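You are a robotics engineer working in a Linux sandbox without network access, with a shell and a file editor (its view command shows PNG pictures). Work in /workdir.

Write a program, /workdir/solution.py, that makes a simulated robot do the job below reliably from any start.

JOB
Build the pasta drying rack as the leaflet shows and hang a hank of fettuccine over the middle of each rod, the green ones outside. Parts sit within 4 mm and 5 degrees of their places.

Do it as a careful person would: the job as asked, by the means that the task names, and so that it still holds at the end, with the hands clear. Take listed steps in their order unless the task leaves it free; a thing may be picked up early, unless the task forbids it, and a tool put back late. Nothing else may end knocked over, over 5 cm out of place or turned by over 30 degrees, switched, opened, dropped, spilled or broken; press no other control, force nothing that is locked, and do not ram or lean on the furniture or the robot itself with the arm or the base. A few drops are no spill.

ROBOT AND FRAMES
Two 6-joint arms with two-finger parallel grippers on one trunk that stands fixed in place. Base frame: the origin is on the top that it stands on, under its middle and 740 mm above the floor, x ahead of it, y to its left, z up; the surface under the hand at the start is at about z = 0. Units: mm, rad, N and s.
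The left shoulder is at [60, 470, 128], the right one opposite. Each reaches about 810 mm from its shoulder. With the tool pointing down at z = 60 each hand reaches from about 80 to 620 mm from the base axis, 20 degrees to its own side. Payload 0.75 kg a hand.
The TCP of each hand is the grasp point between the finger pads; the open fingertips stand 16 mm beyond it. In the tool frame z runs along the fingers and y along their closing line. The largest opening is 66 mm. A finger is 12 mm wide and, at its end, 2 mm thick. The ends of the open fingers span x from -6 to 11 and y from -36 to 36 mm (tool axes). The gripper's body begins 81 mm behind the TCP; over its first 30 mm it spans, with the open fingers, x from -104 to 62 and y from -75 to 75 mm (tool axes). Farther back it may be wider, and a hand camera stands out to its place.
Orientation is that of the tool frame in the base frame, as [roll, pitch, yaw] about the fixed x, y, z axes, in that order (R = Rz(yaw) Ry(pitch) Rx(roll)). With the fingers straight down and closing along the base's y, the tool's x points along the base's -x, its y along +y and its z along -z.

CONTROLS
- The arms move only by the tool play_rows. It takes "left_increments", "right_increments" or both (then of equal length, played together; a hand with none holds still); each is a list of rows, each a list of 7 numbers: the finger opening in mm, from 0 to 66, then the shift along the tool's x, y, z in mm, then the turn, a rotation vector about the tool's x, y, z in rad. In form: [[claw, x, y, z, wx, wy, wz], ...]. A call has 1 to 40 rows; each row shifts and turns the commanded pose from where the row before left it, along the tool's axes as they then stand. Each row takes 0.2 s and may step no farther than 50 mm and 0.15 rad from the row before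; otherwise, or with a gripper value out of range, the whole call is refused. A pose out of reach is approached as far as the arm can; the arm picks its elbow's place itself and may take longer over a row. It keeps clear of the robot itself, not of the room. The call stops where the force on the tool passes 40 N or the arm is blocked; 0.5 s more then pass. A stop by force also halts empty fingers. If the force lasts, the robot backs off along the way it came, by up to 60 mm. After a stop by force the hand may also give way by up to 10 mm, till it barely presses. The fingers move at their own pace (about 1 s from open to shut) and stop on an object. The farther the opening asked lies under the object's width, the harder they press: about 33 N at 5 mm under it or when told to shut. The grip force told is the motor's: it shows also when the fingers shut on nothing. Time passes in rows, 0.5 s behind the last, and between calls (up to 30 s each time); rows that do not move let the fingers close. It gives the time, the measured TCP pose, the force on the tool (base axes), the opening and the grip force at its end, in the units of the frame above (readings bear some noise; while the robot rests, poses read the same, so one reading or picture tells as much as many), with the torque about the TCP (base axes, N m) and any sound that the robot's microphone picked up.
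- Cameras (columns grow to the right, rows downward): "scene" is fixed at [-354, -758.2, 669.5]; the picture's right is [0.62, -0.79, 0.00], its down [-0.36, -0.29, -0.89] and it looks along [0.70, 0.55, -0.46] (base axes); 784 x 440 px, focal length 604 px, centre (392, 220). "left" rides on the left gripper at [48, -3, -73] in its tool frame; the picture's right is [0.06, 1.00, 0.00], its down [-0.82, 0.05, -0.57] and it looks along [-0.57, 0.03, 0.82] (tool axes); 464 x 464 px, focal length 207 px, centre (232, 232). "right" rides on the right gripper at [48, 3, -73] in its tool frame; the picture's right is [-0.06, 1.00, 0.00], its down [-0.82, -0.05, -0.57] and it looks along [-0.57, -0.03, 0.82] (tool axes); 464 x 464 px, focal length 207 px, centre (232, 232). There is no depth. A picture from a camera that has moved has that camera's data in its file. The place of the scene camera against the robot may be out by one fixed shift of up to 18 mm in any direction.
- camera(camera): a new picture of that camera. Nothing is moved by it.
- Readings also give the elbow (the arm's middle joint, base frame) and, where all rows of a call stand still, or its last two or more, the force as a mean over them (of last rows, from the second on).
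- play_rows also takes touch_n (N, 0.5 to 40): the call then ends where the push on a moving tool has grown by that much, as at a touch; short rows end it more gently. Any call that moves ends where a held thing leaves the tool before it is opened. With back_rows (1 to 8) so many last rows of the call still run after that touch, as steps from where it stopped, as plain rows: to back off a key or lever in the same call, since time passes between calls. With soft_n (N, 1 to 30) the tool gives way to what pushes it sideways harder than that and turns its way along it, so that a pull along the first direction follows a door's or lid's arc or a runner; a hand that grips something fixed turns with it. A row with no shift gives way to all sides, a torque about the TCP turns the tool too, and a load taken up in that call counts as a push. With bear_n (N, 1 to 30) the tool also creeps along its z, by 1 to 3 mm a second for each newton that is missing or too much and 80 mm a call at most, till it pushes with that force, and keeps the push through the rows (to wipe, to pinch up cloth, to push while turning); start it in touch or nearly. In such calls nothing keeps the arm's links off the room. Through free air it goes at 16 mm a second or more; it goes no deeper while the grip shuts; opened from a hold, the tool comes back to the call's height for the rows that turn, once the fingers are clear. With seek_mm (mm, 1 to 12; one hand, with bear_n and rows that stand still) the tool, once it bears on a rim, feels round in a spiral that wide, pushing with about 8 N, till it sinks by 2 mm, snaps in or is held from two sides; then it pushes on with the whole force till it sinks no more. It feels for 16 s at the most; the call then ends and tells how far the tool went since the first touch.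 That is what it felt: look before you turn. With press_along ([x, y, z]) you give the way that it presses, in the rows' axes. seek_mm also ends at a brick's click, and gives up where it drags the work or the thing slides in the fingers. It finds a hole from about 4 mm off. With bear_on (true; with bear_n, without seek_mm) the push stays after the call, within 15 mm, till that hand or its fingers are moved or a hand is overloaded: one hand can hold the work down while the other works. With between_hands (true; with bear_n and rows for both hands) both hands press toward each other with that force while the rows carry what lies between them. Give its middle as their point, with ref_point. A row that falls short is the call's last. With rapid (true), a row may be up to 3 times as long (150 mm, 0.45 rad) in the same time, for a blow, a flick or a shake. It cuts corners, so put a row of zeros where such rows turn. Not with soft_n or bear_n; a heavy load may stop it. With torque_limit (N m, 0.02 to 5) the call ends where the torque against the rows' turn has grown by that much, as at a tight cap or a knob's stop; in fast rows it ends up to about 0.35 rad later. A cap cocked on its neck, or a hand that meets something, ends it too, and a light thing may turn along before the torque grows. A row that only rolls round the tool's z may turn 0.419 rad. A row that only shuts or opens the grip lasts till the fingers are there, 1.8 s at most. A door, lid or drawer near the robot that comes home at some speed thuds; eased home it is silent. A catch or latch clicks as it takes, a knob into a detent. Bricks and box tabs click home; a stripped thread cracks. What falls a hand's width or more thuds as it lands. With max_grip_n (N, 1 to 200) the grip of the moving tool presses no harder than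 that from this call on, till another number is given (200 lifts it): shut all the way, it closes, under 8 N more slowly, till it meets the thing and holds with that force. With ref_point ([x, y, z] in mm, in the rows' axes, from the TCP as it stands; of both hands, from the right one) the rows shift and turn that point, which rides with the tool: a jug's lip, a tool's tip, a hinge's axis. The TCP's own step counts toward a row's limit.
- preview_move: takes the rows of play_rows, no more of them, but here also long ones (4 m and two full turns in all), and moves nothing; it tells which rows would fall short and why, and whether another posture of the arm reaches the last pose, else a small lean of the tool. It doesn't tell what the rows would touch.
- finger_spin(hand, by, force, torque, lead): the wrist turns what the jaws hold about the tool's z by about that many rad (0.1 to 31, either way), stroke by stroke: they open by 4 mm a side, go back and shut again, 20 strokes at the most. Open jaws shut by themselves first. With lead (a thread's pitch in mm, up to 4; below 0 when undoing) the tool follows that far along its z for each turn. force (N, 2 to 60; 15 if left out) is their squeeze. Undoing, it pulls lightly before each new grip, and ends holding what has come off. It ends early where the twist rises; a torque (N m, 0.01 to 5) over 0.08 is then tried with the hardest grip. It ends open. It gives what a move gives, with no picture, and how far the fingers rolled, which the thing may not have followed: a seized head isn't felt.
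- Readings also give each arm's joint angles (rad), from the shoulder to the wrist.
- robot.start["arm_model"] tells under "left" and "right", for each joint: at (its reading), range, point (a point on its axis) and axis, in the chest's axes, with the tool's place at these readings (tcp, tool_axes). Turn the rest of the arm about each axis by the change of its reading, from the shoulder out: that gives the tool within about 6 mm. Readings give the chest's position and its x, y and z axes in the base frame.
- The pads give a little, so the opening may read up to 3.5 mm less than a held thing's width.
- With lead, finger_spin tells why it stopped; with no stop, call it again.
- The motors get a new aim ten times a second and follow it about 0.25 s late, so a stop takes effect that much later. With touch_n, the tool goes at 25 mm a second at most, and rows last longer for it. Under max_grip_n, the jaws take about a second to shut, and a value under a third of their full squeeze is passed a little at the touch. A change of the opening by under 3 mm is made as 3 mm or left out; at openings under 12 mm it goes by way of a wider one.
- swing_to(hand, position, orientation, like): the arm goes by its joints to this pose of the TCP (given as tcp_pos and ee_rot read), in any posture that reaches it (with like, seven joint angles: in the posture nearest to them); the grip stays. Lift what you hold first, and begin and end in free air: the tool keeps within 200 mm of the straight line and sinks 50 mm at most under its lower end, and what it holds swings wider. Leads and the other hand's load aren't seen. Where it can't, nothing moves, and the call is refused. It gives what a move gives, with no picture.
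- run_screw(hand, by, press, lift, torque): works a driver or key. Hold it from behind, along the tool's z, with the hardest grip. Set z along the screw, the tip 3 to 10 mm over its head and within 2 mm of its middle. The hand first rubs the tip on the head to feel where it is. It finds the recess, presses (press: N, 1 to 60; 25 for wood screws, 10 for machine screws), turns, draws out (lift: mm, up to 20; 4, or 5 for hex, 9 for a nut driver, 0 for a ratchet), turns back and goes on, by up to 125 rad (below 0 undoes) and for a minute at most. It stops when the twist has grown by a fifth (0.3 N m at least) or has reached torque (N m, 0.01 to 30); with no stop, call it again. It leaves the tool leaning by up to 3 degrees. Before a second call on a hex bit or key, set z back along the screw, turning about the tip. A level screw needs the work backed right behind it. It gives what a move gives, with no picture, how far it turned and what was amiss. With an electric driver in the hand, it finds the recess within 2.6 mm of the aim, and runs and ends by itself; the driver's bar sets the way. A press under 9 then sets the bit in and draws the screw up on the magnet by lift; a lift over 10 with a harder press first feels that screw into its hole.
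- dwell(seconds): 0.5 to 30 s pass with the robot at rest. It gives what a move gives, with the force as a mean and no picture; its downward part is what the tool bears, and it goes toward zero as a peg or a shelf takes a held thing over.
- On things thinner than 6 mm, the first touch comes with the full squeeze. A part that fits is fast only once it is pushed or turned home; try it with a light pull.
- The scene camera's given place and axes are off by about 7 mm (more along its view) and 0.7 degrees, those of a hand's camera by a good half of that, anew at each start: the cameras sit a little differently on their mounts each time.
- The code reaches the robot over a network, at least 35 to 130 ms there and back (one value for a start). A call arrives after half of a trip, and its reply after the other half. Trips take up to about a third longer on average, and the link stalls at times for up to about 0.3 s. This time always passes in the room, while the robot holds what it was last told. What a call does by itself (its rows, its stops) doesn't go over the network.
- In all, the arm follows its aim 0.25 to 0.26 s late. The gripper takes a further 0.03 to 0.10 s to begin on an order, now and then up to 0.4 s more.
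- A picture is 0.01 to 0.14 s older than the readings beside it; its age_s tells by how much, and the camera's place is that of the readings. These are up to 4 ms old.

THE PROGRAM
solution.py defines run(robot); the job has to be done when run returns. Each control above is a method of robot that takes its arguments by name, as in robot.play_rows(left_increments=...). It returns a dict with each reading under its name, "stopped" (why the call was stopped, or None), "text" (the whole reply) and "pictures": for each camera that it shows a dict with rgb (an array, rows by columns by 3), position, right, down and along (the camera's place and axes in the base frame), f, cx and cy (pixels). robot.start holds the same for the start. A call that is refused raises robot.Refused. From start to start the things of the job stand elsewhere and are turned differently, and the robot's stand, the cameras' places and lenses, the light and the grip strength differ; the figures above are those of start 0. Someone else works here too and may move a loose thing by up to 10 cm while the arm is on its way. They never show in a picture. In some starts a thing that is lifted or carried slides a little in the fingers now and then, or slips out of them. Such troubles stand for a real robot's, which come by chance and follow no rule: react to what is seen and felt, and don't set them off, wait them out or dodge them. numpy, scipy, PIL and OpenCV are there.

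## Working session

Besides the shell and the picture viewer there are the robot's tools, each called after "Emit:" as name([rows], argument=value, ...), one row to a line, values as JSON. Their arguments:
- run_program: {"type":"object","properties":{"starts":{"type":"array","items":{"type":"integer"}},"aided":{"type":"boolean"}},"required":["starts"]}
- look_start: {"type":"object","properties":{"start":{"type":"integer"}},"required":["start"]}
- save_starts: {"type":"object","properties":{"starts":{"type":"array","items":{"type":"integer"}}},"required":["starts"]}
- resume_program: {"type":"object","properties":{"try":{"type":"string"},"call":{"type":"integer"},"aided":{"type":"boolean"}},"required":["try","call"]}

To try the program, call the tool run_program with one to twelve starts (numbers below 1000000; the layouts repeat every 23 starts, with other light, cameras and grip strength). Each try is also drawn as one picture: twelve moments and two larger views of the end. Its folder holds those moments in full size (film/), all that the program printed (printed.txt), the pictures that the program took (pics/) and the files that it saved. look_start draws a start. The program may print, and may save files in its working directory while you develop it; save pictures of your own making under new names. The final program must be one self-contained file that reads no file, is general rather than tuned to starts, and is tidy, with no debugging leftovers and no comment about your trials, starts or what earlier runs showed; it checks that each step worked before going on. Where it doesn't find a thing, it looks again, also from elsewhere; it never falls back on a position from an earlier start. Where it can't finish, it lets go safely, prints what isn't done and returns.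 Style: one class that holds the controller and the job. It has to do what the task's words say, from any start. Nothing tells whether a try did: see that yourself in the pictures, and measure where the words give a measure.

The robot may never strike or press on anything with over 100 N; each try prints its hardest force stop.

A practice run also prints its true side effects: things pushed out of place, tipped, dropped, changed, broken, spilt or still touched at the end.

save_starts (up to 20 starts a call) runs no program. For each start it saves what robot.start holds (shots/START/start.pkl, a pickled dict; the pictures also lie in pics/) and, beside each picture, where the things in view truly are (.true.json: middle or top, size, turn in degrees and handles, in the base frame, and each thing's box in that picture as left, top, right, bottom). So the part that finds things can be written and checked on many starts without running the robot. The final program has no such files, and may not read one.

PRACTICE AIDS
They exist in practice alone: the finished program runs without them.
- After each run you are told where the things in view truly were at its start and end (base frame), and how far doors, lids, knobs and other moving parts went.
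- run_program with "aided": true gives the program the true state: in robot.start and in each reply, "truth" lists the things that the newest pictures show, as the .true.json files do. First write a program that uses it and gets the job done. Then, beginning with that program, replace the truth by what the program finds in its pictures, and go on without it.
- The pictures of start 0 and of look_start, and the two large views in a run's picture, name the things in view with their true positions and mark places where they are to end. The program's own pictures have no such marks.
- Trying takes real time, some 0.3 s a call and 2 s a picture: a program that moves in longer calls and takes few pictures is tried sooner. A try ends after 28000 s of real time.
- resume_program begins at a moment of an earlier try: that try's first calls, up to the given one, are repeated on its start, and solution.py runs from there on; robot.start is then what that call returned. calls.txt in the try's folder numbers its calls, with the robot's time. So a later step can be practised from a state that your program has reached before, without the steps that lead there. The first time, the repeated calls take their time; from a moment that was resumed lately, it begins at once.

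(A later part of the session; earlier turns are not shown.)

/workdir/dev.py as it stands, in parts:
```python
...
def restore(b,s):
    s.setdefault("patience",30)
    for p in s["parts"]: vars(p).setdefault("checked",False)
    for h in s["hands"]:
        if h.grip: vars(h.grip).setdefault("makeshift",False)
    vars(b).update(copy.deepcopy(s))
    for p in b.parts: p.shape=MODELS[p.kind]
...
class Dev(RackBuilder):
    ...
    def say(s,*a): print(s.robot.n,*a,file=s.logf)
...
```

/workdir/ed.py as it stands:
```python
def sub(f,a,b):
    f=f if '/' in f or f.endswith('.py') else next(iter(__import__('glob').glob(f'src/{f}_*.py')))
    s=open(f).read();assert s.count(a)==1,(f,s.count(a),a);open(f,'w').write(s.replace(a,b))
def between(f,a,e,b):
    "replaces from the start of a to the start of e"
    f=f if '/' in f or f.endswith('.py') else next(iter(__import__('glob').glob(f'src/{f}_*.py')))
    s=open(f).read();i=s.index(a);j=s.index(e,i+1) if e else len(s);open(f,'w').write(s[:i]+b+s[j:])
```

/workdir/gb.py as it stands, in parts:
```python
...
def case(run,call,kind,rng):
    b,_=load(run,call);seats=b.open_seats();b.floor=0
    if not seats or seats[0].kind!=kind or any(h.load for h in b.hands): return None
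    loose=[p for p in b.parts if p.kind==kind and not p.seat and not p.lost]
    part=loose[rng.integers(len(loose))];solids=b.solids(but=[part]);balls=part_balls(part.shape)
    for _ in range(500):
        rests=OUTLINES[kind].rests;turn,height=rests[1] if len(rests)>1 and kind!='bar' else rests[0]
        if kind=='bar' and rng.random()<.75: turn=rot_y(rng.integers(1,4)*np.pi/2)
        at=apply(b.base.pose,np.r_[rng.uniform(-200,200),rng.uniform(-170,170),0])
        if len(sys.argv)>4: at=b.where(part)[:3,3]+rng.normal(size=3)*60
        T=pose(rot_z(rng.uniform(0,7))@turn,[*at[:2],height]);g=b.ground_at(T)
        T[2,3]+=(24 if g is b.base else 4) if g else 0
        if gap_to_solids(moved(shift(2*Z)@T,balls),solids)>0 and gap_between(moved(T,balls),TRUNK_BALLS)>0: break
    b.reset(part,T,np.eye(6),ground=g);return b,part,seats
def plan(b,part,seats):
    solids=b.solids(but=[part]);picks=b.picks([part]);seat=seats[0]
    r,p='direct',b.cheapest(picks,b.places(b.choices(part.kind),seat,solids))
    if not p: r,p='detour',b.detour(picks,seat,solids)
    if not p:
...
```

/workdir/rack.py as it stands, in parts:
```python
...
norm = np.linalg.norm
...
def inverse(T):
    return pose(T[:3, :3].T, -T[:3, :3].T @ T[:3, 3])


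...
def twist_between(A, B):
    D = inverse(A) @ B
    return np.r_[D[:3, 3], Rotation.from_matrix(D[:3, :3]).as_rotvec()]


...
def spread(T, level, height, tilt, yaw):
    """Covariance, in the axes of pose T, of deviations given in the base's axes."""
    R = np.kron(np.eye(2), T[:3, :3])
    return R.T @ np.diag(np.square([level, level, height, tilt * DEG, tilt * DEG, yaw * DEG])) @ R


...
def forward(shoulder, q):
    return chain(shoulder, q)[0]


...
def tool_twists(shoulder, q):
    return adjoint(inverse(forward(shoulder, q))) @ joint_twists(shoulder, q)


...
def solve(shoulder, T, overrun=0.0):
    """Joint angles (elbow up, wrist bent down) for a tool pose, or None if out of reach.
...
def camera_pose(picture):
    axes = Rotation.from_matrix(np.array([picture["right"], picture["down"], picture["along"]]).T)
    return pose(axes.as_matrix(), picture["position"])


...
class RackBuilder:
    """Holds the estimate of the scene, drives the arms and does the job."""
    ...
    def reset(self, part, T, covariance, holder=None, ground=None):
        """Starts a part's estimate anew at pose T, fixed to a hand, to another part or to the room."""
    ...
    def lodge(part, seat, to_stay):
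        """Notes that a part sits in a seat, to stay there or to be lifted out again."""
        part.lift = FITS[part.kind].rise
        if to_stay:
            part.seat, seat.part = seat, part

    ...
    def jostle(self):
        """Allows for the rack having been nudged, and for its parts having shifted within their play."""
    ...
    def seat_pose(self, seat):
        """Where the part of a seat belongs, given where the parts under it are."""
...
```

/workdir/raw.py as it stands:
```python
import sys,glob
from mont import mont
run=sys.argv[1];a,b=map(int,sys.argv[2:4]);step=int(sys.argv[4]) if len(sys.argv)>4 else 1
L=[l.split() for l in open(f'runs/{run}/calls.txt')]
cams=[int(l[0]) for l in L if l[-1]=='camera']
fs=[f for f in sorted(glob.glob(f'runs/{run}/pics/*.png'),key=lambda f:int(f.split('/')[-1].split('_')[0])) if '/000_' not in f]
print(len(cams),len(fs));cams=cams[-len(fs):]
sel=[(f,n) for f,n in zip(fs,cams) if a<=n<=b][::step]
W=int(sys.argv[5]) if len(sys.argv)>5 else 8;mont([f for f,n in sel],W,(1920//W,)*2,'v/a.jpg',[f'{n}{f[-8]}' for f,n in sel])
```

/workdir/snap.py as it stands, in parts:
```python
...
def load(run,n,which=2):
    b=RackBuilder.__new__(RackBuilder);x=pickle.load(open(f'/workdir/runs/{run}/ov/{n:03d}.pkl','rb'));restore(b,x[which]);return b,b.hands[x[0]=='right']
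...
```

View /workdir/v/a.jpg

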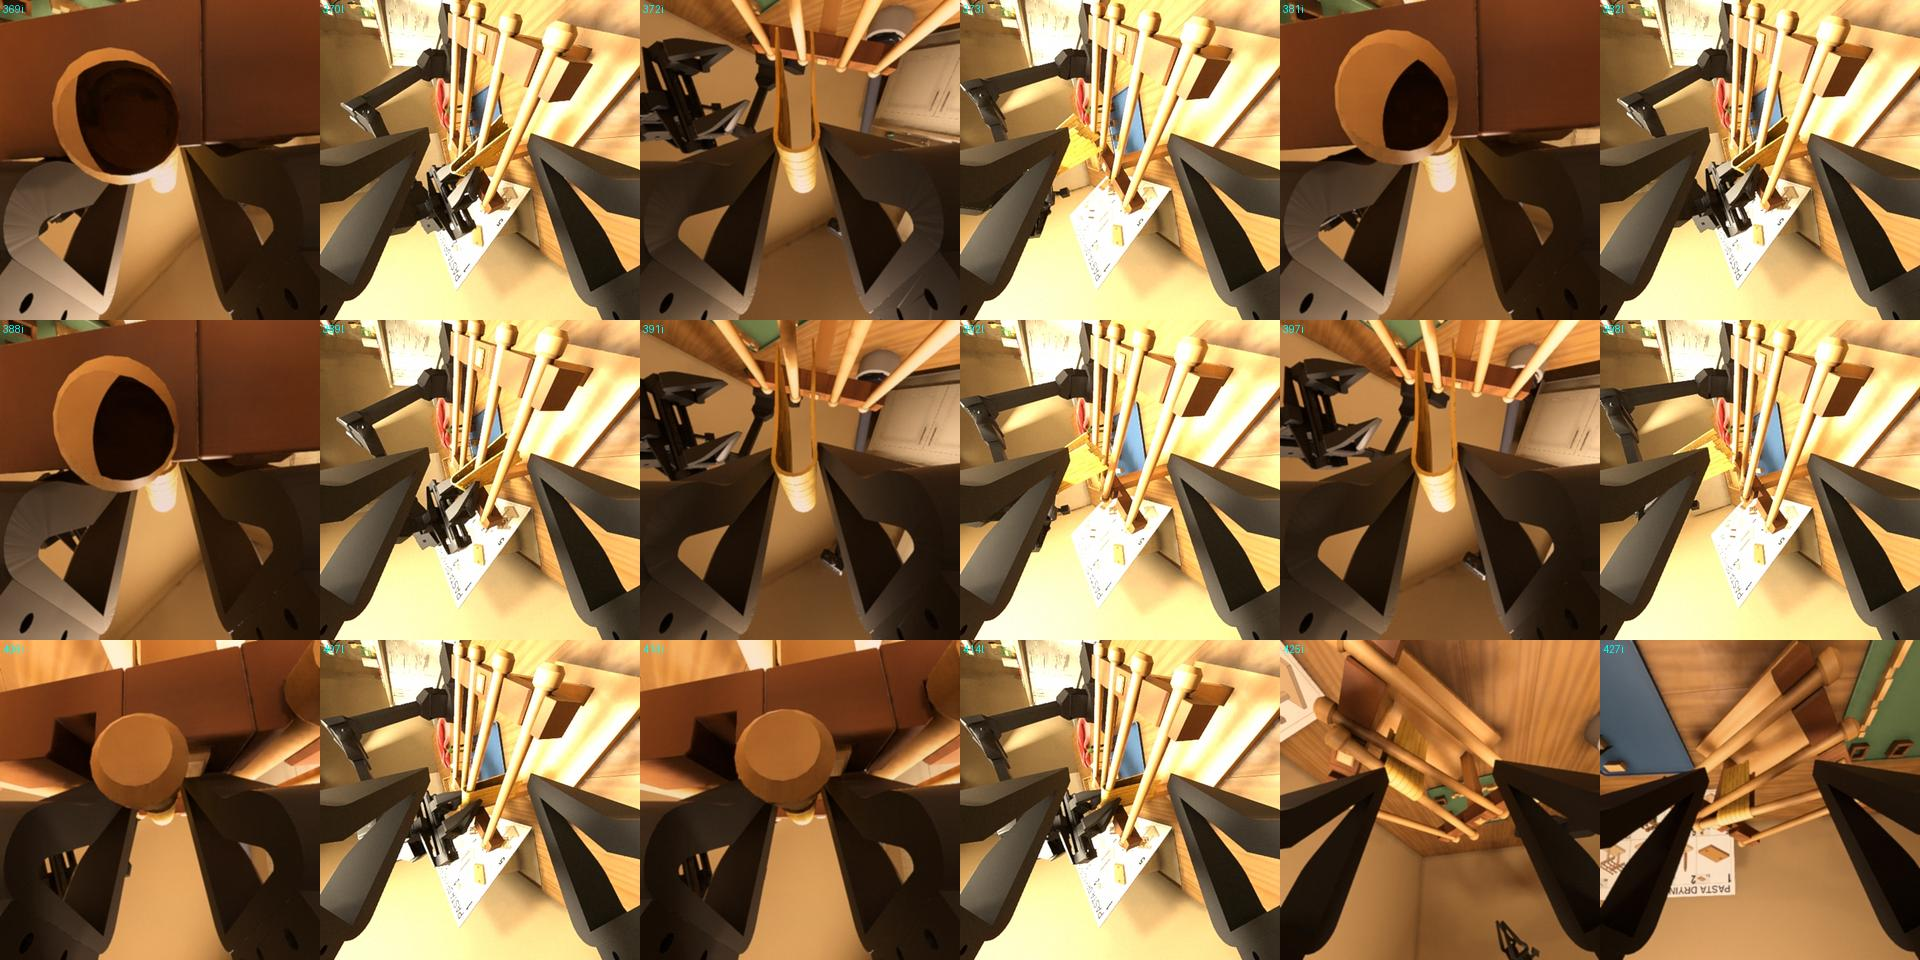

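```bash
cd /workdir && awk '$1>300 && $1<348' runs/040_start317/calls.txt | awk '{printf "%s:%d%s ", $1,$2,substr($4,1,1)}'; echo;  python3 raw.py 040_start317 326 364 1 6; grep -n "def grasps\|GRASPS\|FITS" src/b_arm.py
```

```text
301:531c 302:531c 303:533p 304:535p 305:535c 306:535c 307:540p 308:544p 309:544c 310:547p 311:547c 312:553p 313:553c 314:555p 315:555c 316:556p 317:558p 318:560p 319:560c 320:569p 321:572p 322:572c 323:576p 324:576c 325:578p 326:578c 327:578c 328:579p 329:580p 330:581p 331:582p 332:583p 333:584p 334:585p 335:585c 336:585c 337:587p 338:587p 339:588p 340:589p 341:589c 342:589c 343:593p 344:593c 345:598p 346:600d 347:602p 
248 248
216:GRASPS = {kind: [grip for grip in list_grasps(kind) + list_makeshifts(kind) if is_clear(kind, grip)]
232:FITS = {"post": fitting([-97 * Z], -97, 20, 48, 0.5, -2.5, (0.3, 0.3, 0.3, 1.0, 0.8, 1)),
245:    angle = np.interp(height, (5, FITS[kind].rise), swing[::-1])
```

View /workdir/v/a.jpg

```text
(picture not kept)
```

```bash
cd /workdir && sed -n 95,246p src/b_arm.py
```

```text
def gripper_balls(opening):
    finger = FINGER_BALLS + [0, opening / 2, 0, 0]
    return np.vstack([finger, finger * [1, -1, 1, 1], BODY_BALLS])


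def moved(T, balls):
    return np.c_[apply(T, balls[:, :3]), balls[:, 3]]


def link_balls(shoulder, q):
    _, _, places, links = chain(shoulder, q)
    knee = shoulder + links[1][:, 2] * UPPER_ARM[2]
    return np.vstack([beads(shoulder, knee, 38), beads(knee, places[2], 48), beads(places[2], places[4], 40)])


def foot_balls(shoulder):
    plate = [[*(shoulder[:2] + at), 0, 25] for at in circle(85.0, sides=20)]
    return np.vstack([beads(shoulder * [1, 1, 0.2], shoulder, 68, 60), plate])


def part_balls(shape):
    """Small balls all over a shape's boxes, for the clearance of a carried part."""
    grids = [np.meshgrid(*[np.linspace(lo + 1, hi - 1, int((hi - lo) / 11) + 2) for lo, hi in b.T])
             for b in shape.boxes]
    points = np.vstack([np.stack(grid, -1).reshape(-1, 3) for grid in grids])
    points = points[np.unique(np.rint(points / 7), axis=0, return_index=True)[1]]
    return np.c_[points, np.ones(len(points))]


def gap_between(balls, others):
    d = np.square(balls[:, :3]).sum(1)[:, None] + np.square(others[:, :3]).sum(1) - 2 * balls[:, :3] @ others[:, :3].T
    return (np.sqrt(np.maximum(d, 0)) - balls[:, 3:] - others[:, 3]).min()


def gap_to_solids(balls, solids, far=60.0):
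    """The least gap between the balls and the (boxes, pose) solids, up to `far`."""
    gap = far
    for boxes, T in solids:
        local = (balls[:, :3] - T[:3, 3]) @ T[:3, :3]
        outside = np.maximum(boxes[:, 0].min(0) - local, local - boxes[:, 1].max(0)).max(1) - balls[:, 3]
        near = outside < gap
        if near.any():
            gap = min(gap, (distance(boxes, local[near]) - balls[near, 3]).min())
    return gap


# ---------------------------------------------------------------- grasps

def grasp(point, turn, lean, flip, width, spare, cost, depth=8.0, roll=0.0, drop=0.0, makeshift=False):
    """A grasp in the part's axes. The tool comes from above, turned about the part's z and
    leaning about its closing line; `point` lies `depth` beyond the TCP, between the fingertips."""
    R = rot_x(roll * DEG) @ rot_z(turn * DEG) @ rot_y((180 - lean) * DEG) @ rot_z(flip * np.pi)
    return Record(tool=pose(R, point) @ shift(-depth * Z), width=width, opening=min(width + spare, 66.0),
                  depth=depth, cost=cost, drop=drop, least=1.0, makeshift=makeshift)


def list_grasps(kind):
    ways = [(lean, flip) for lean in (0, 15, 30, 45, 60, 75, 90) for flip in (0, 1)]
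    found = []
    if kind == "post":
        heights = {0: (55,), 15: (55,), 30: (45, 30), 45: (30, 5), 60: (20, -15), 75: (10, -20), 90: (10, -20)}
        for lean, flip in ways:
            found += [grasp(z * Z, turn, lean, flip, 22, 20, abs(lean - 45) / 60 + 0.3 * flip + z / 100, 7)
                      for z in heights[lean] for turn in (0, 90, 180, 270)]
            found += [grasp(10 * Z, turn, lean, flip, 22, 14, 2.5 + 0.3 * flip, 11)
                      for turn in (0, 90, 180, 270) if lean > 30]
    elif kind == "bar":
        for lean, flip in ways[:10]:
            found += [grasp(3 * Z, turn, lean, flip, 24, 16, lean / 60 + 0.3 * flip) for turn in (90, 270)]
            found += [grasp(10 * Z, turn, lean, flip, 47, 7, 0.8 + lean / 60 + 0.3 * flip, 10) for turn in (0, 180)]
    elif kind == "rod":
        for lean, flip in ways[:10]:
            found += [grasp(0 * Z, turn, lean, flip, 12, 16, (lean + abs(roll)) / 60 + 0.3 * flip, 6, roll)
                      for turn in (0, 180) for roll in (-30, -15, 0, 15, 30)]
            found += [grasp(x * X, turn, lean, flip, 12, 16, 12 + lean / 60 + 0.3 * flip, 6)
                      for turn in (0, 180) for x in (-54, 54)]
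            found += [grasp(0 * Z, turn, lean, flip, 12, 12, 2.5 + lean / 60 + 0.3 * flip, 11) for turn in (0, 180)]
    else:
        for lean, flip in ways:
            found += [grasp(z * Z, turn, lean, flip, 22, 14, abs(lean - 15) / 90 + 0.3 * flip + (z - 30) / 15)
                      for turn in (0, 180) for z in (30, 40)]
            found += [grasp(51 * Z, turn, lean, flip, 50, 16, 5 + lean / 90 + 0.3 * flip, 10, drop=9.5)
                      for turn in (90, 270)]
    return found


def list_makeshifts(kind):
    """Grasps that serve only to move a part that lies awkwardly: anywhere along it and from all sides."""
    along, stations, sides = {"post": (Z, (-60, 0, 50), [(0, 0, 22), (90, 0, 22)]),
                              "bar": (Y, (-55, 55), [(90, 0, 24), (0, 90, 26)]),
                              "rod": (X, (-100, -54, 0, 54, 100), [(0, roll, 12) for roll in (-15, 0, 15)]),
                              "hank": (Z, (-30, 0, 35), [(90, 0, 50)])}[kind.split()[-1]]
    found = []
    for at, (turn, roll, width), lean, flip in product(stations, sides, range(0, 360, 15), (0, 1)):
        slant = abs(along @ rot_x(roll * DEG) @ rot_z(turn * DEG) @ rot_y(-lean * DEG) @ Z)
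        if slant < 0.9:
            cost, depth = 2 * abs(slant - 0.6) + abs(at) / 50 + 0.3 * flip, 14 if slant > 0.6 else 11
            found.append(grasp(at * along, turn, lean, flip, width, 12, cost, depth, roll, makeshift=True))
    return found


def twins(kind):
    """The turns that map a part onto itself."""
    turns = [rot_z(a * DEG) for a in range(0, 360, {"post": 90, "pasta tray": 90, "leaflet": 360}.get(kind, 180))]
    if kind == "rod":
        turns = [R @ rot_x(a * DEG) for R in turns for a in range(-60, 61, 15)]
    return [pose(R) for R in turns]


def turn_between(kind, A, B):
    """The angle between two poses of a part; a rod's roll does not count."""
    return np.arccos(min(abs(A[:3, 0] @ B[:3, 0]), 1)) if kind == "rod" else norm(twist_between(A, B)[3:])


def is_clear(kind, grip):
    """Whether the open hand can reach that grasp without touching the part itself."""
    return all(gap_to_solids(moved(grip.tool @ shift(-back * Z), gripper_balls(grip.opening)),
                             [(MODELS[kind].boxes, np.eye(4))]) > 1 for back in (0, 20))


GRASPS = {kind: [grip for grip in list_grasps(kind) + list_makeshifts(kind) if is_clear(kind, grip)]
          for kind in ("post", "bar", "rod", "yellow hank", "green hank")}
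BACK_OFF, LIFT = 50.0, 40.0


def fitting(tips, pivot, depth, rise, play, end, slack, grip=200, swings=((0, 0),)):
    """How a part goes into its seat. It is clear of it at height `rise`; its `tips` enter at `depth`, if
    within `play` of the opening; it is let go at height `end`, and may then shift and turn about its `pivot`
    by `slack` (mm and degrees). A hank may come in swung about its rod, by so many degrees at first and at last."""
    return Record(tips=np.array(tips, float), pivot=pivot * Z, depth=depth, rise=rise, play=play, end=end,
                  slack=np.diag(np.square(np.multiply(slack, [1, 1, 1, DEG, DEG, DEG]))), grip=grip,
                  swings=np.array(swings) * DEG)


HANK_SWINGS = [(0, 0)] + [(s * first, s * last) for s in (1, -1) for first, last in ((18, 0), (35, 0), (35, 10))]
HANK_FIT = fitting([-55 * Z], HANK_ARCH, 108, 120, 3.0, 1.5, (2.2, 2.0, 1.0, 1.5, 0.6, 1.5), 5, HANK_SWINGS)
FITS = {"post": fitting([-97 * Z], -97, 20, 48, 0.5, -2.5, (0.3, 0.3, 0.3, 1.0, 0.8, 1)),
        "bar": fitting([-13 * Z], -13, 28, 52, 0.8, -2.5, (2.0, 2.6, 0.6, 1.5, 1.2, 1.8)),
        "rod": fitting([95 * X, -95 * X], 0, 12, 36, 1.6, 0, (2.0, 2.4, 1.5, 1, 1, 1)),
        "yellow hank": HANK_FIT, "green hank": HANK_FIT}


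def choices_of(stances):
    """The different (hand, grip) pairs of the stances."""
    return list({(s.hand.name, id(s.grip)): (s.hand, s.grip) for s in stances}.values())


def over(kind, seated, height, swing):
    """A part's pose on its way in, at that height over its seated pose."""
    angle = np.interp(height, (5, FITS[kind].rise), swing[::-1])
    return seated @ pose(rot_x(angle), HANK_ARCH * Z) @ shift((height - HANK_ARCH) * Z)
```

Emit:
save_starts(starts=[317,315])

```text
shots/317: start.pkl, pics/000_scene.true.json, pics/000_right.true.json, pics/000_left.true.json
shots/315: start.pkl, pics/000_scene.true.json, pics/000_right.true.json, pics/000_left.true.json
```

```bash
cd /workdir && cat src/c_vision.py; cat runs/040_start317/pics/$(ls runs/040_start317/pics | grep json | sed -n 40p)
```

```text
# ---------------------------------------------------------------- pictures

FINGER_EDGES = np.array([[[-5.6, 0.6, 12], [-26.0, 6.3, -46]],
                         [[6.4, 2.4, 14], [14.1, 20.4, -26]],
                         [[5.0, 0.15, 16], [-2.0, 0.15, 16]]])
FINGER_HULLS = (np.array([[6.4, 0, 16], [-4.5, 0, 16], [6.4, 2.6, 16], [17, 28, -44], [26, 6, -44],
                          [-29, 6.8, -54], [-29, 29, -54], [26, 7, -60]]),
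                np.array([[x, y, z] for x, z in ((25, -41), (30, -49), (22, -66), (-24, -58), (-20, -80))
                          for y in (8.5, 29)]))


def camera_pose(picture):
    axes = Rotation.from_matrix(np.array([picture["right"], picture["down"], picture["along"]]).T)
    return pose(axes.as_matrix(), picture["position"])


def project(view, points):
    return points[..., :2] / np.maximum(points[..., 2:], 5) * view.f + view.centre


def make_view(picture):
    """A picture with what the edge search needs: edge strength by direction, at two scales."""
    image = cv2.GaussianBlur(picture["rgb"].astype(np.float32), (0, 0), 0.6)
    maps = []
    for blur, smear in ((0.9, 0.8), (1.2, 2.2)):
        level = np.log(cv2.GaussianBlur(image, (0, 0), blur) + 30)
        gx, gy = cv2.Sobel(level, -1, 1, 0, scale=1 / 8), cv2.Sobel(level, -1, 0, 1, scale=1 / 8)
        xx, xy, yy = (gx * gx).sum(2), (gx * gy).sum(2), (gy * gy).sum(2)
        layers = []
        for c, s in circle(1.0, 0, 180, 12)[:-1]:
            across = np.sqrt(np.maximum(c * c * xx + 2 * c * s * xy + s * s * yy, 0)).astype(np.float32)
            keen = (across ** 2 / (xx + yy + 1e-6)) ** 4
            layers.append(cv2.GaussianBlur(keen * across / (across + 0.025), (0, 0), smear))
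        maps.append(np.array([m - 0.5 * cv2.GaussianBlur(m, (0, 0), 4 * smear) for m in layers], np.float16))
    height, width = image.shape[:2]
    return Record(image=image, maps=maps, f=picture["f"], size=np.array([width, height]),
                  centre=np.array([picture["cx"], picture["cy"]]) - 0.5,
                  depth=np.full((height, width), np.inf, np.float32), fits=[])


def lookup(view, layer, pixels, *index):
    u = np.clip(np.rint(pixels), 0, view.size - 1).astype(int)
    return layer[(*index, u[..., 1], u[..., 0])].astype(np.float32)


def in_view(view, points):
    """Which points (camera axes) lie in the picture and are not behind the robot."""
    pixels = project(view, points)
    inside = (points[..., 2] > 25) & (pixels > 4).all(-1) & (pixels < view.size - 5).all(-1)
    return inside & (points[..., 2] < lookup(view, view.depth, pixels))


def edge_samples(view, shape, M, others=(), spacing=6.0):
    """Points on the visible edges of a shape at pose M in the camera, and their directions."""
    eye = inverse(M)[:3, 3]
    facing = (shape.normals * (eye - shape.ends[:, :1])).sum(-1) > 0
    ends = shape.ends[np.where(shape.smooth, facing[:, 0] != facing[:, 1], facing.any(1))]
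    seen = apply(M, ends)
    z = np.maximum(seen[..., 2], 25)
    length = norm(np.diff(seen[..., :2] / z[..., None], axis=1)[:, 0], axis=1) * view.f
    count = np.where(length > 2.5, np.clip(length / spacing, 1, 60), 0).astype(int)
    edge = np.repeat(np.arange(len(ends)), count)
    t = (np.arange(len(edge)) - np.repeat(np.cumsum(count) - count, count) + 0.5) / count[edge]
    t = t * z[edge, 0] / (t * z[edge, 0] + (1 - t) * z[edge, 1])
    along = ends[edge, 1] - ends[edge, 0]
    points = ends[edge, 0] + along * t[:, None]
    keep = in_view(view, apply(M, points))
    for boxes, pose_in_camera in list(others) + ([] if shape.convex else [(shape.boxes, M)]):
        back = inverse(pose_in_camera)
        keep[keep] = ~hidden(boxes, back[:3, 3], apply(back @ M, points[keep]))
    return points[keep], unit(along[keep]), edge[keep]


def pixel_frames(view, M, points, along):
    """Pixels of edge points, the edges' normals there, and how the pixels follow a twist."""
    seen = apply(M, points)
    pixels = project(view, seen)
    tangent = unit(project(view, apply(M, points + 0.3 * along)) - pixels)
    slope = np.concatenate([np.tile(np.eye(2), (len(seen), 1, 1)), -(seen[:, :2] / seen[:, 2:])[..., None]], 2)
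    slope = slope * (view.f / seen[:, 2])[:, None, None] @ M[:3, :3]
    jacobian = np.concatenate([slope, np.cross(points[:, None], slope)], 2)
    return pixels, np.c_[-tangent[:, 1], tangent[:, 0]], jacobian


def direction_bins(normals):
    return np.rint(np.arctan2(normals[..., 1], normals[..., 0]) / np.pi * 12).astype(int) % 12


def edge_peaks(view, pixels, normals, reach=4):
    """Offsets along the normals at which the colour changes fastest, and how clearly (0 to 1)."""
    offsets = np.arange(-reach - 1, reach + 1.1, 0.5)
    profile = 0
    for aside in range(-2, 3):
        at = (pixels + aside * normals[:, ::-1] * [1, -1])[:, None] + normals[:, None] * offsets[:, None]
        at = at.astype(np.float32)
        profile = profile + cv2.remap(view.image, at[..., 0], at[..., 1], cv2.INTER_LINEAR,
                                      borderMode=cv2.BORDER_REPLICATE) / 5
    slope = norm(profile[:, 2:] - profile[:, :-2], axis=2)
    before, top, after = slope[:, :-2], slope[:, 1:-1], slope[:, 2:]
    clear = np.clip((top - 2.5) / 7, 0, 1) * (top > before) * (top >= after)
    clear *= np.minimum(1, 4 * top / (top.max(1, keepdims=True) + 1e-6))
    fine = 0.25 * (before - after) / np.minimum(before - 2 * top + after, -1e-6)
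    return offsets[2:-2] + np.clip(fine, -0.25, 0.25), clear


def rough_fit(view, shape, M, covariance, others):
    """The twist, among those that the covariance allows, that lays the most edges on edges."""
    values, vectors = np.linalg.eigh(covariance)
    root = vectors * np.sqrt(np.maximum(values, 0))
    points, along, edge = edge_samples(view, shape, M, others, 9.0)
    if len(points) < 6:
        return np.zeros(6)
    pixels, normals, jacobian = pixel_frames(view, M, points, along)
    jacobian = jacobian @ root
    doubt = np.sqrt(np.square(np.einsum("ni,nij->nj", normals, jacobian)).sum(1).mean())
    if doubt < 0.8:
        return np.zeros(6)
    bins = direction_bins(normals)
    weight = np.bincount(edge)[edge] ** -0.3
    weight /= weight.sum()
    random = np.random.default_rng(0)
    tries = np.vstack([np.zeros(6), random.normal(size=(int(np.clip(500 * doubt, 500, 5000)), 6)) * 1.2])
    for stage in range(7):
        layer = view.maps[int(doubt * 0.6 ** stage > 2)]
        score = lookup(view, layer, pixels + np.einsum("nij,kj->kni", jacobian, tries), bins) @ weight
        best = tries[np.argsort(0.004 * np.square(tries).sum(1) - score)[:20]]
        tries = np.vstack([best, np.repeat(best, 25, 0) + random.normal(size=(500, 6)) * 0.45 * 0.65 ** stage])
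    return root @ best[0]


def fit_edges(view, shape, M, covariance, others=()):
    """Fits a shape to a picture, starting from pose M (camera axes) with that covariance.

    Gives the picture's evidence about the pose in information form, how surprising the fitted pose
    is (its squared Mahalanobis distance), and the share of the visible edges that the picture bears out.
    """
    twist = rough_fit(view, shape, M, covariance, others)
    for widths in ((2.0, 1.5), (1.2, 0.9), (0.8, 0.7, 0.7)):
        now = M @ motion(twist)
        points, along, edge = edge_samples(view, shape, now, others)
        if len(points) < 6:
            return None
        pixels, normals, jacobian = pixel_frames(view, now, points, along)
        rows = np.einsum("ni,nij->nj", normals, jacobian)
        offsets, clear = edge_peaks(view, pixels, normals)
        offsets = offsets + (rows @ twist)[:, None]
        count = np.bincount(edge)[edge]
        for width in widths:
            likely = clear * np.exp(-0.5 * np.square((offsets - (rows @ twist)[:, None]) / width))
            total = likely.sum(1) + 1e-9
            weighted = rows.T * (total / (total + 0.25) / (0.1 + 0.03 * count))
            information, evidence = weighted @ rows, weighted @ ((likely * offsets).sum(1) / total)
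            pull = np.linalg.solve(np.eye(6) + information @ covariance, evidence)
            twist = covariance @ pull
    agree = np.minimum(1, 1.5 * likely.max(1))
    return Record(information=information, evidence=evidence, surprise=twist @ pull, count=len(points),
                  quality=np.average(agree, weights=count ** -0.3), points=points, agree=agree,
                  edges=(np.bincount(edge) >= 4).sum())
{"position": [321.8, 23.3, 129.1], "right": [0.7735, -0.6332, -0.025], "down": [-0.0726, -0.1278, 0.9892], "along": [-0.6295, -0.7634, -0.1448], "f": 207.2, "cx": 232.0, "cy": 232.0, "age_s": 0.07}
```

```bash
cd /workdir && cat > replay.py <<'E'
"replays the pictures of a run without logs through the Dev estimator: replay.py RUN LASTCALL [FROM_SNAPSHOT_CALL]"
import sys,glob,json,os
from dev import *
from PIL import Image
run=sys.argv[1];last=int(sys.argv[2]);S=int(run.split('start')[1])
L=[l.split() for l in open(f'runs/{run}/calls.txt')]
cams=[int(l[0]) for l in L if l[-1]=='camera']
fs=[f for f in sorted(glob.glob(f'/workdir/runs/{run}/pics/*.png'),key=lambda f:int(f.split('/')[-1].split('_')[0])) if '/000_' not in f]
Q=[(n,f) for n,f in zip(cams[-len(fs):],fs)]
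class Done(BaseException): pass
class Fake:
    Refused=KeyError
    def __init__(s): s.start=pickle.load(open(f'/workdir/shots/{S}/start.pkl','rb'));s.n=0;s.t=0;s.log=[]
    def next(s,name):
        while True:
            n,f=Q.pop(0)
            if n>last: raise Done
            if f.endswith(name+'.png'): break
            print('skip',n,name)
        s.n=n;s.last={'pictures':{name:dict(json.load(open(f[:-3]+'json')),rgb=np.array(Image.open(f).convert('RGB')))},'left_ft_force':[0]*3,'right_ft_force':[0]*3}
    def camera(s,camera): return s.last
    def dwell(s,**k): return None
class R(Dev):
    def __init__(s,robot): s.logf=open('log.txt','w',1);RackBuilder.__init__(s,robot)
    def read(s,reply):
        if reply: super().read(reply)
    def play(s,hand,commands,**k):
        hand.command=np.array(commands[-1]);hand.reading=hand.aim-hand.rest
        hand.width=hand.claw or hand.grip.width-1.5
    def look(s,hand,*a,**k):
        s.robot.next(hand.name);T=camera_pose(s.robot.last['pictures'][hand.name])@inverse(hand.given_mount)
        q=solve(hand.shoulder,T,-0.05);q=hand.reading if q is None else q
        for _ in range(5): q=q+np.linalg.solve(tool_twists(hand.shoulder,q),twist_between(forward(hand.shoulder,q),T))
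        d=norm((forward(hand.shoulder,hand.reading)-T)[:3,3])
        if d>12: s.say('  jump %.0f'%d)
        hand.reading=q;hand.aim=q+hand.rest
        try: return super().look(hand,*a,**k)
        finally:
            for h in s.hands:
                if h.load: s.say('     in hand',(twist_between(inverse(h.grip.tool),h.load.pose)*[1,1,1,57,57,57]).round(1))
os.makedirs(f'runs/R{run}',exist_ok=True);robot=Fake();os.chdir(f'runs/R{run}')
if len(sys.argv)>3:
    n=int(sys.argv[3]);b=R(robot);restore(b,pickle.load(open(f'ov/{n:03d}.pkl','rb'))[2]);b.survey=lambda *a:None;Q[:]=[q for q in Q if q[0]>n];robot.n=n
    robot.last={'left_ft_force':[0]*3,'right_ft_force':[0]*3}
else: b=R(robot)
try: b.run()
except Done: pass
E
time python3 replay.py 040_start317 430 2>&1 | tail -30; grep -c jump runs/R040_start317/log.txt; grep -v "  at " runs/R040_start317/log.txt | awk '$1>=309' | cut -c1-200 | head -90
```

```text
252 Trouble: there is no clear way for the left arm
252 Trouble: there is no clear way for the left arm
252 Trouble: there is no clear way for the left arm
252 Trouble: there is no clear way for the left arm
252 Trouble: there is no clear way for the left arm
252 Trouble: there is no clear way for the left arm
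252 Trouble: there is no clear way for the left arm
252 Trouble: there is no clear way for the left arm
252 Trouble: there is no clear way for the left arm
252 Trouble: there is no clear way for the left arm
252 Trouble: there is no clear way for the left arm
252 Trouble: there is no clear way for the left arm
252 Trouble: there is no clear way for the left arm
252 Trouble: there is no clear way for the left arm
252 Trouble: there is no clear way for the left arm
252 Trouble: there is no clear way for the left arm
252 Trouble: there is no clear way for the left arm
252 Trouble: there is no clear way for the left arm
252 Trouble: there is no clear way for the left arm
252 Trouble: there is no clear way for the left arm
252 Trouble: there is no clear way for the left arm
252 Trouble: there is no clear way for the left arm
252 Trouble: there is no clear way for the left arm
252 Trouble: there is no clear way for the left arm
252 Trouble: there is no place to set the rod down
252 Trouble: there is no place to set the rod down
252 Trouble: there is no place to set the rod down
252 Trouble: the left arm cannot reach its aim
252 Trouble: the left arm cannot get out of the way
Not done: a rod is not placed; a rod is not placed; a yellow hank is not placed; a yellow hank is not placed; a green hank is not placed; a green hank is not placed.
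24
real	2m18.883s
user	2m17.326s
sys	0m1.405s
```

```bash
cd /workdir && grep -v "  at \|in hand" runs/R040_start317/log.txt | grep -n "jump\|PICK\|INSERT\|TROUBLE\|SURVEY\|FIND\|ADJUST" | cut -c1-110 | head -50
```

```text
5:9   jump 20
8:13   jump 56
17:16   jump 41
19:18   jump 21
21:20   jump 19
33:26   jump 55
37:33   jump 31
41:37 SURVEY ro(322,195,11 y-90 t0) ro(226,194,22 y-90 t0) ro(269,194,22 y-90 t0) ro(313,195,22 y-90 t0) ro(35
42:37 PICK post r w22 l60 c0.3+0.0 at [415. 120. 101.] t 0 cpu 69
47:45 INSERT r w22 l60 c0.4+0.0 at [ 400. -168.  101.] swing [0. 0.]
49:51   jump 126
58:69 PICK post l w22 l45 c0.0+0.0 at [414. 216. 101.] t 0 cpu 73
63:78 INSERT l w22 l45 c0.0+0.0 at [261. -41. 101.] swing [0. 0.]
66:84   jump 20
74:101   jump 47
78:103 PICK bar r w47 l31 c0.7+0.0 at [ 320. -376.   16.] t 0 cpu 78
83:111 INSERT r w47 l30 c0.9+0.0 at [261. -42. 182.] swing [0. 0.]
93:130 PICK bar r w47 l1 c0.4+0.0 at [ 322. -317.   16.] t 0 cpu 83
98:138 INSERT r w47 l1 c1.2+0.0 at [ 402. -169.  182.] swing [0. 0.]
108:159   jump 28
112:161 PICK rod l w12 l30 c0.5+0.7 at [356. 196.  22.] t 0 cpu 94
117:169 INSERT l w12 l52 c0.3+0.0 at [ 278. -166.  189.] swing [0. 0.]
124:184 PICK rod l w12 l15 c0.2+0.6 at [313. 196.  22.] t 0 cpu 100
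129:192 INSERT l w12 l61 c0.1+0.0 at [351. -84. 188.] swing [0. 0.]
134:211   jump 46
137:211 PICK rod l w12 l15 c0.4+0.6 at [270. 196.  22.] t 0 cpu 105
138:217   jump 325
140:221   jump 329
142:225   jump 298
143:225 TROUBLE the rod has shifted in the fingers
145:228   jump 190
147:230   jump 216
149:230 PICK rod l w12 l15 c1.5+2.3 at [263. 392.   9.] t 0 cpu 113
150:235   jump 203
152:237   jump 490
154:239   jump 477
157:239 INSERT l w12 l61 c1.4+0.0 at [384. -48. 188.] swing [0. 0.]
158:244   jump 31
160:247   jump 24
162:250   jump 46
164:252   jump 336
165:252 TROUBLE the rod has shifted in the fingers
166:252 INSERT l w12 l42 c1.6+0.0 at [384. -47. 188.] swing [0. 0.]
167:252 TROUBLE there is no clear way for the left arm
168:252 INSERT l w12 l42 c1.6+0.0 at [384. -47. 188.] swing [0. 0.]
169:252 TROUBLE there is no clear way for the left arm
170:252 INSERT l w12 l42 c1.6+0.0 at [384. -47. 188.] swing [0. 0.]
171:252 TROUBLE there is no clear way for the left arm
172:252 INSERT l w12 l42 c1.6+0.0 at [384. -47. 188.] swing [0. 0.]
173:252 TROUBLE there is no clear way for the left arm
```

```bash
cd /workdir && cat > p.py <<'E'
from ed import *
sub('replay.py','''else: b=R(robot)
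''','''    if len(sys.argv)>4:
        n=int(sys.argv[4]);Q[:]=[q for q in Q if q[0]>=n]
        for seat in b.steps[2]:
            if not seat.part:
                p=next(p for p in b.parts if p.kind=='rod' and not p.seat);T=b.seat_pose(seat);b.reset(p,T,spread(T,2,1,1,1),ground=b.base);b.lodge(p,seat,True)
        b.jostle();b.jostle()
        for h in b.hands: h.reading=h.aim=np.array([-0.25*np.sign(h.shoulder[1]),-0.55,1.75,0,1.5,0])
else: b=R(robot)
''')
E
python3 p.py; cp runs/R040_start317/log.txt runs/R040_start317/log0.txt; time python3 replay.py 040_start317 430 211 309 2>&1 | tail -8;  cat runs/R040_start317/log.txt | cut -c1-200 | head -120
```

```text
322 Trouble: the rod has shifted in the fingers
skip 324 right
skip 327 right
skip 336 right
skip 342 right
skip 349 left
skip 427 left
skip 429 left
309   look r ba94/32 le100/28 ro91/60 ro80/93 ro85/120 ba75/120 po95/23 po83/21 ro76/73 ba74/112
311   look r ba79/62 ro97/30 pa100/30 ro87/66 ro86/89 ro80/71 ro90/69 ba89/102 ba63/90 po86/19 po85/22
311 ADJUST [ 2.4 -0.3  0.2  0.2 -0.1 -0.1]
311 PICK rod r w12 l15 c0.1+0.1 at [384. -45. 188.] t 0 cpu 2
313   jump 410
313   look r pa71/12 gr85/49 ye80/28 ye75/77
315   jump 419
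315   look r gr87/56 ye93/16 ye63/90
319   jump 424
319      in hand [ 0.1 -0.   0.  -0.  -0.   0. ]
319 TROUBLE the rod has shifted in the fingers
319 INSERT r w12 l15 c0.1+0.1 at [386. -47. 188.] swing [0. 0.]
322   jump 108
322      in hand [ 0.1 -0.   0.  -0.  -0.   0. ]
322 TROUBLE the rod has shifted in the fingers
322 INSERT r w12 l15 c0.1+0.1 at [385. -46. 188.] swing [0. 0.]
326   jump 109
326   look r ba92/30 ro84/33 ro93/34 ro100/21 ba63/17 po73/31 ro*25/45
326      in hand [  0.1  -0.    0.   -0.   46.3 173. ]
326   at [-0.1 -0.  24. ] [-0.1 -0.  24.1] miss [-0.1 -0.   0. ] F [0 0 0]
335   jump 55
335   look r ba94/50 ro72/29 ro72/18 ba90/12 ro*69/30
335      in hand [  -4.2    2.8   12.4   31.5  -45.3 -169.5]
335   at [ 0.  0. 18.] [ 0. -0. 18.] miss [ 0. -0. -0.] F [0 0 0]
335   at [ 0.  0. 16.] [ 0. -0. 16.] miss [ 0. -0. -0.] F [0 0 0]
335   at [ 0. -0.  5.] [ 0. -0.  5.] miss [ 0. -0. -0.] F [0 0 0]
335   at [ 0. -0.  4.] [ 0. -0.  4.] miss [ 0. -0. -0.] F [0 0 0]
341   jump 54
341   look r ba87/26 ro79/32 ba81/12
341      in hand [  -4.2    2.8   12.4   31.5  -45.3 -169.5]
341   at [-0.1 -0.   3.4] [-0.1  0.   3.5] miss [-0.1 -0.  -0. ] F [0 0 0]
341   at [-0.1 -0.  -0.1] [-0.1  0.   0. ] miss [-0.1 -0.  -0. ] F [0 0 0]
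344   jump 144
344   look r ba90/25 ro82/27 ro98/25 ro97/14 ba85/24 po83/38 ro*17/36
344      in hand [  -4.2    2.8   12.4   31.5  -45.3 -169.5]
351   jump 67
351   look l ba88/91 ro94/79 ro93/89 ro89/68 ba75/66 ba87/207 po76/49 po76/36 ro*14/57
351      in hand [  -4.2    2.8   12.4   31.5  -45.3 -169.5]
351   at [-0.1 -0.  23.9] [-0.1  0.  24. ] miss [-0.1 -0.  -0. ] F [0 0 0]
353   jump 165
353   look r ro71/21 ro80/21 ba86/59 po90/27 ro*23/39
353      in hand [  -4.2    2.8   12.4   31.5  -45.3 -169.5]
354   look l ba87/94 ro90/80 ro96/89 ro87/69 ba77/62 ba86/206 po74/48 po74/35 ro*49/24
354      in hand [  -4.2    2.8   12.4   31.5  -45.3 -169.5]
354   at [-0.1  0.  18. ] [-0.1 -0.  18. ] miss [-0.1 -0.  -0. ] F [0 0 0]
354   at [-0.1  0.  16. ] [-0.1 -0.  16. ] miss [-0.1 -0.  -0. ] F [0 0 0]
354   at [-0.1  0.   5. ] [-0.1 -0.   5. ] miss [-0.1 -0.  -0. ] F [0 0 0]
354   at [-0.1  0.   4. ] [-0.1 -0.   4. ] miss [-0.1 -0.  -0. ] F [0 0 0]
362   jump 94
362   look r ro97/32 ro60/28 ba64/134 ba63/23 po61/38 ro*71/15
362      in hand [-12.1   2.4  14.5 -60.3  41.3 162.5]
363   look l ba87/93 ro*51/30 ro90/74 ro87/70 ro75/68 ba61/56 ba85/210 po73/47 po57/31
363      in hand [-12.1   2.4  14.5 -60.3  41.3 162.5]
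363   at [-0.   0.   3.4] [-0.   0.   3.5] miss [-0.  0. -0.] F [0 0 0]
363   at [-0.  0. -0.] [-0.  0. -0.] miss [-0.  0. -0.] F [0 0 0]
369   jump 90
369   look r 
369      in hand [-12.1   2.4  14.5 -60.3  41.3 162.5]
370   look l ba90/89 ro*48/26 ro88/73 ro91/61 ro88/72 ba63/47 ba86/209 po78/47 po55/30
370      in hand [-12.1   2.4  14.5 -60.3  41.3 162.5]
370   at [-0.   0.  23.9] [-0.  0. 24.] miss [-0.  0. -0.] F [0 0 0]
372   jump 148
372   look r ro93/15 ro*65/16
372      in hand [ -8.5   2.9  14.9 -60.1  41.8 162.4]
373   look l ba77/90 ro89/78 ro84/88 ro79/65 ba74/60 ba84/205 po80/48 po73/36 ro*18/40
373      in hand [ -8.5   2.9  14.9 -60.1  41.8 162.4]
373   at [-0.   0.  17.9] [-0. -0. 18.] miss [-0.  0. -0.] F [0 0 0]
373   at [-0.   0.  15.9] [-0. -0. 16.] miss [-0.  0. -0.] F [0 0 0]
373   at [-0.   0.   4.9] [-0. -0.  5.] miss [-0.  0. -0.] F [0 0 0]
373   at [-0.   0.   3.9] [-0. -0.  4.] miss [-0.  0. -0.] F [0 0 0]
381   jump 90
381   look r ro*57/15
381      in hand [ -7.6   2.9  15.4 -60.3  41.4 162.3]
382   look l ba91/90 ro93/70 ro87/70 ro81/63 ba57/45 ba84/192 po80/47 po40/30 ro*42/46
382      in hand [ -7.6   2.9  15.4 -60.3  41.4 162.3]
382   at [-0.   0.   3.4] [-0.   0.   3.5] miss [-0.  0. -0.] F [0 0 0]
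382   at [-0.   0.  -0.1] [-0.  0. -0.] miss [-0.  0. -0.] F [0 0 0]
388   jump 90
388   look r ro*51/15
388      in hand [ -7.6   2.9  15.4 -60.3  41.4 162.3]
389   look l ba86/88 ro94/69 ro88/65 ro78/64 ba58/47 ba83/188 po96/53 po63/29 ro*28/41
389      in hand [ -7.6   2.9  15.4 -60.3  41.4 162.3]
389   at [-0.   0.  23.9] [-0.  0. 24.] miss [-0.  0. -0.] F [0 0 0]
391   jump 143
391   look r ro86/28 ba89/21 ro*56/20
391      in hand [ -6.6   2.5  15.7 -60.1  40.7 162.6]
392   look l ba84/95 ro85/80 ro91/97 ro71/69 ba69/62 ba82/179 po76/53 po88/32 ro*35/43
392      in hand [ -6.6   2.6  15.7 -60.1  40.7 162.6]
392   at [ 1.6  3.2 17.9] [ 1.6  3.2 18. ] miss [-0.  0. -0.] F [0 0 0]
392   at [ 1.6  3.2 15.9] [ 1.6  3.2 16. ] miss [-0.  0. -0.] F [0 0 0]
392   at [1.6 3.2 4.9] [1.6 3.2 5. ] miss [-0.  0. -0.] F [0 0 0]
392   at [-0.  0.  4.] [-0.  0.  4.] miss [-0.  0. -0.] F [0 0 0]
397   jump 174
397   look r ro77/23 ba75/25 ro*53/18
397      in hand [ -6.6   2.5  15.7 -60.1  40.7 162.6]
398   look l ba83/94 ro83/75 ro93/99 ro87/68 ba77/67 ba86/178 po74/53 po86/32 ro*39/41
398      in hand [ -6.6   2.6  15.7 -60.1  40.7 162.6]
398   at [-0.   0.   3.5] [-0.   0.   3.5] miss [-0.  0. -0.] F [0 0 0]
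398   at [-0.  0. -0.] [-0.  0. -0.] miss [-0.  0. -0.] F [0 0 0]
406   jump 100
406   look r ro43/45 ro54/19 ba52/40 ro*25/15
406      in hand [ -6.6   2.6  15.7 -60.1  40.7 162.6]
407   look l ba89/93 ro79/68 ro88/67 ba76/47 ba87/172 po74/52 po62/32 ro87/40 ro*60/43
407      in hand [ -7.4   2.4  15.2 -60.1  41.3 162.4]
407   at [ 0.  0. 24.] [ 0.  0. 24.] miss [0. 0. 0.] F [0 0 0]
413   jump 100
413   look r ro25/72 ro32/17 ba71/22 ro*24/16
413      in hand [ -6.8   2.5  15.9 -60.   41.2 162.4]
414   look l ba89/93 ro79/67 ro88/63 ba78/47 ba85/161 po71/50 po56/33 ro87/37 ro*70/32
414      in hand [ -4.5   1.6  13.8 -62.4  39.3 159.9]
414   at [-0.2 -0.7 17.9] [-0.2 -0.7 18. ] miss [-0.  0. -0.] F [0 0 0]
414   at [-0.2 -0.7 15.9] [-0.2 -0.7 16. ] miss [-0.  0. -0.] F [0 0 0]
414   at [-0.2 -0.7  4.9] [-0.2 -0.7  5. ] miss [-0.  0. -0.] F [0 0 0]
414   at [-0.   0.   3.9] [-0.  0.  4.] miss [-0.  0. -0.] F [0 0 0]
425   jump 159
425   look r le76/14 ro43/44 ro20/40 ba31/92 ba20/30 po43/32 ro*60/19
425      in hand [ -5.8   2.1  13.  -62.3  38.2 159. ]
real	0m19.700s
user	0m19.148s
sys	0m0.570s
```

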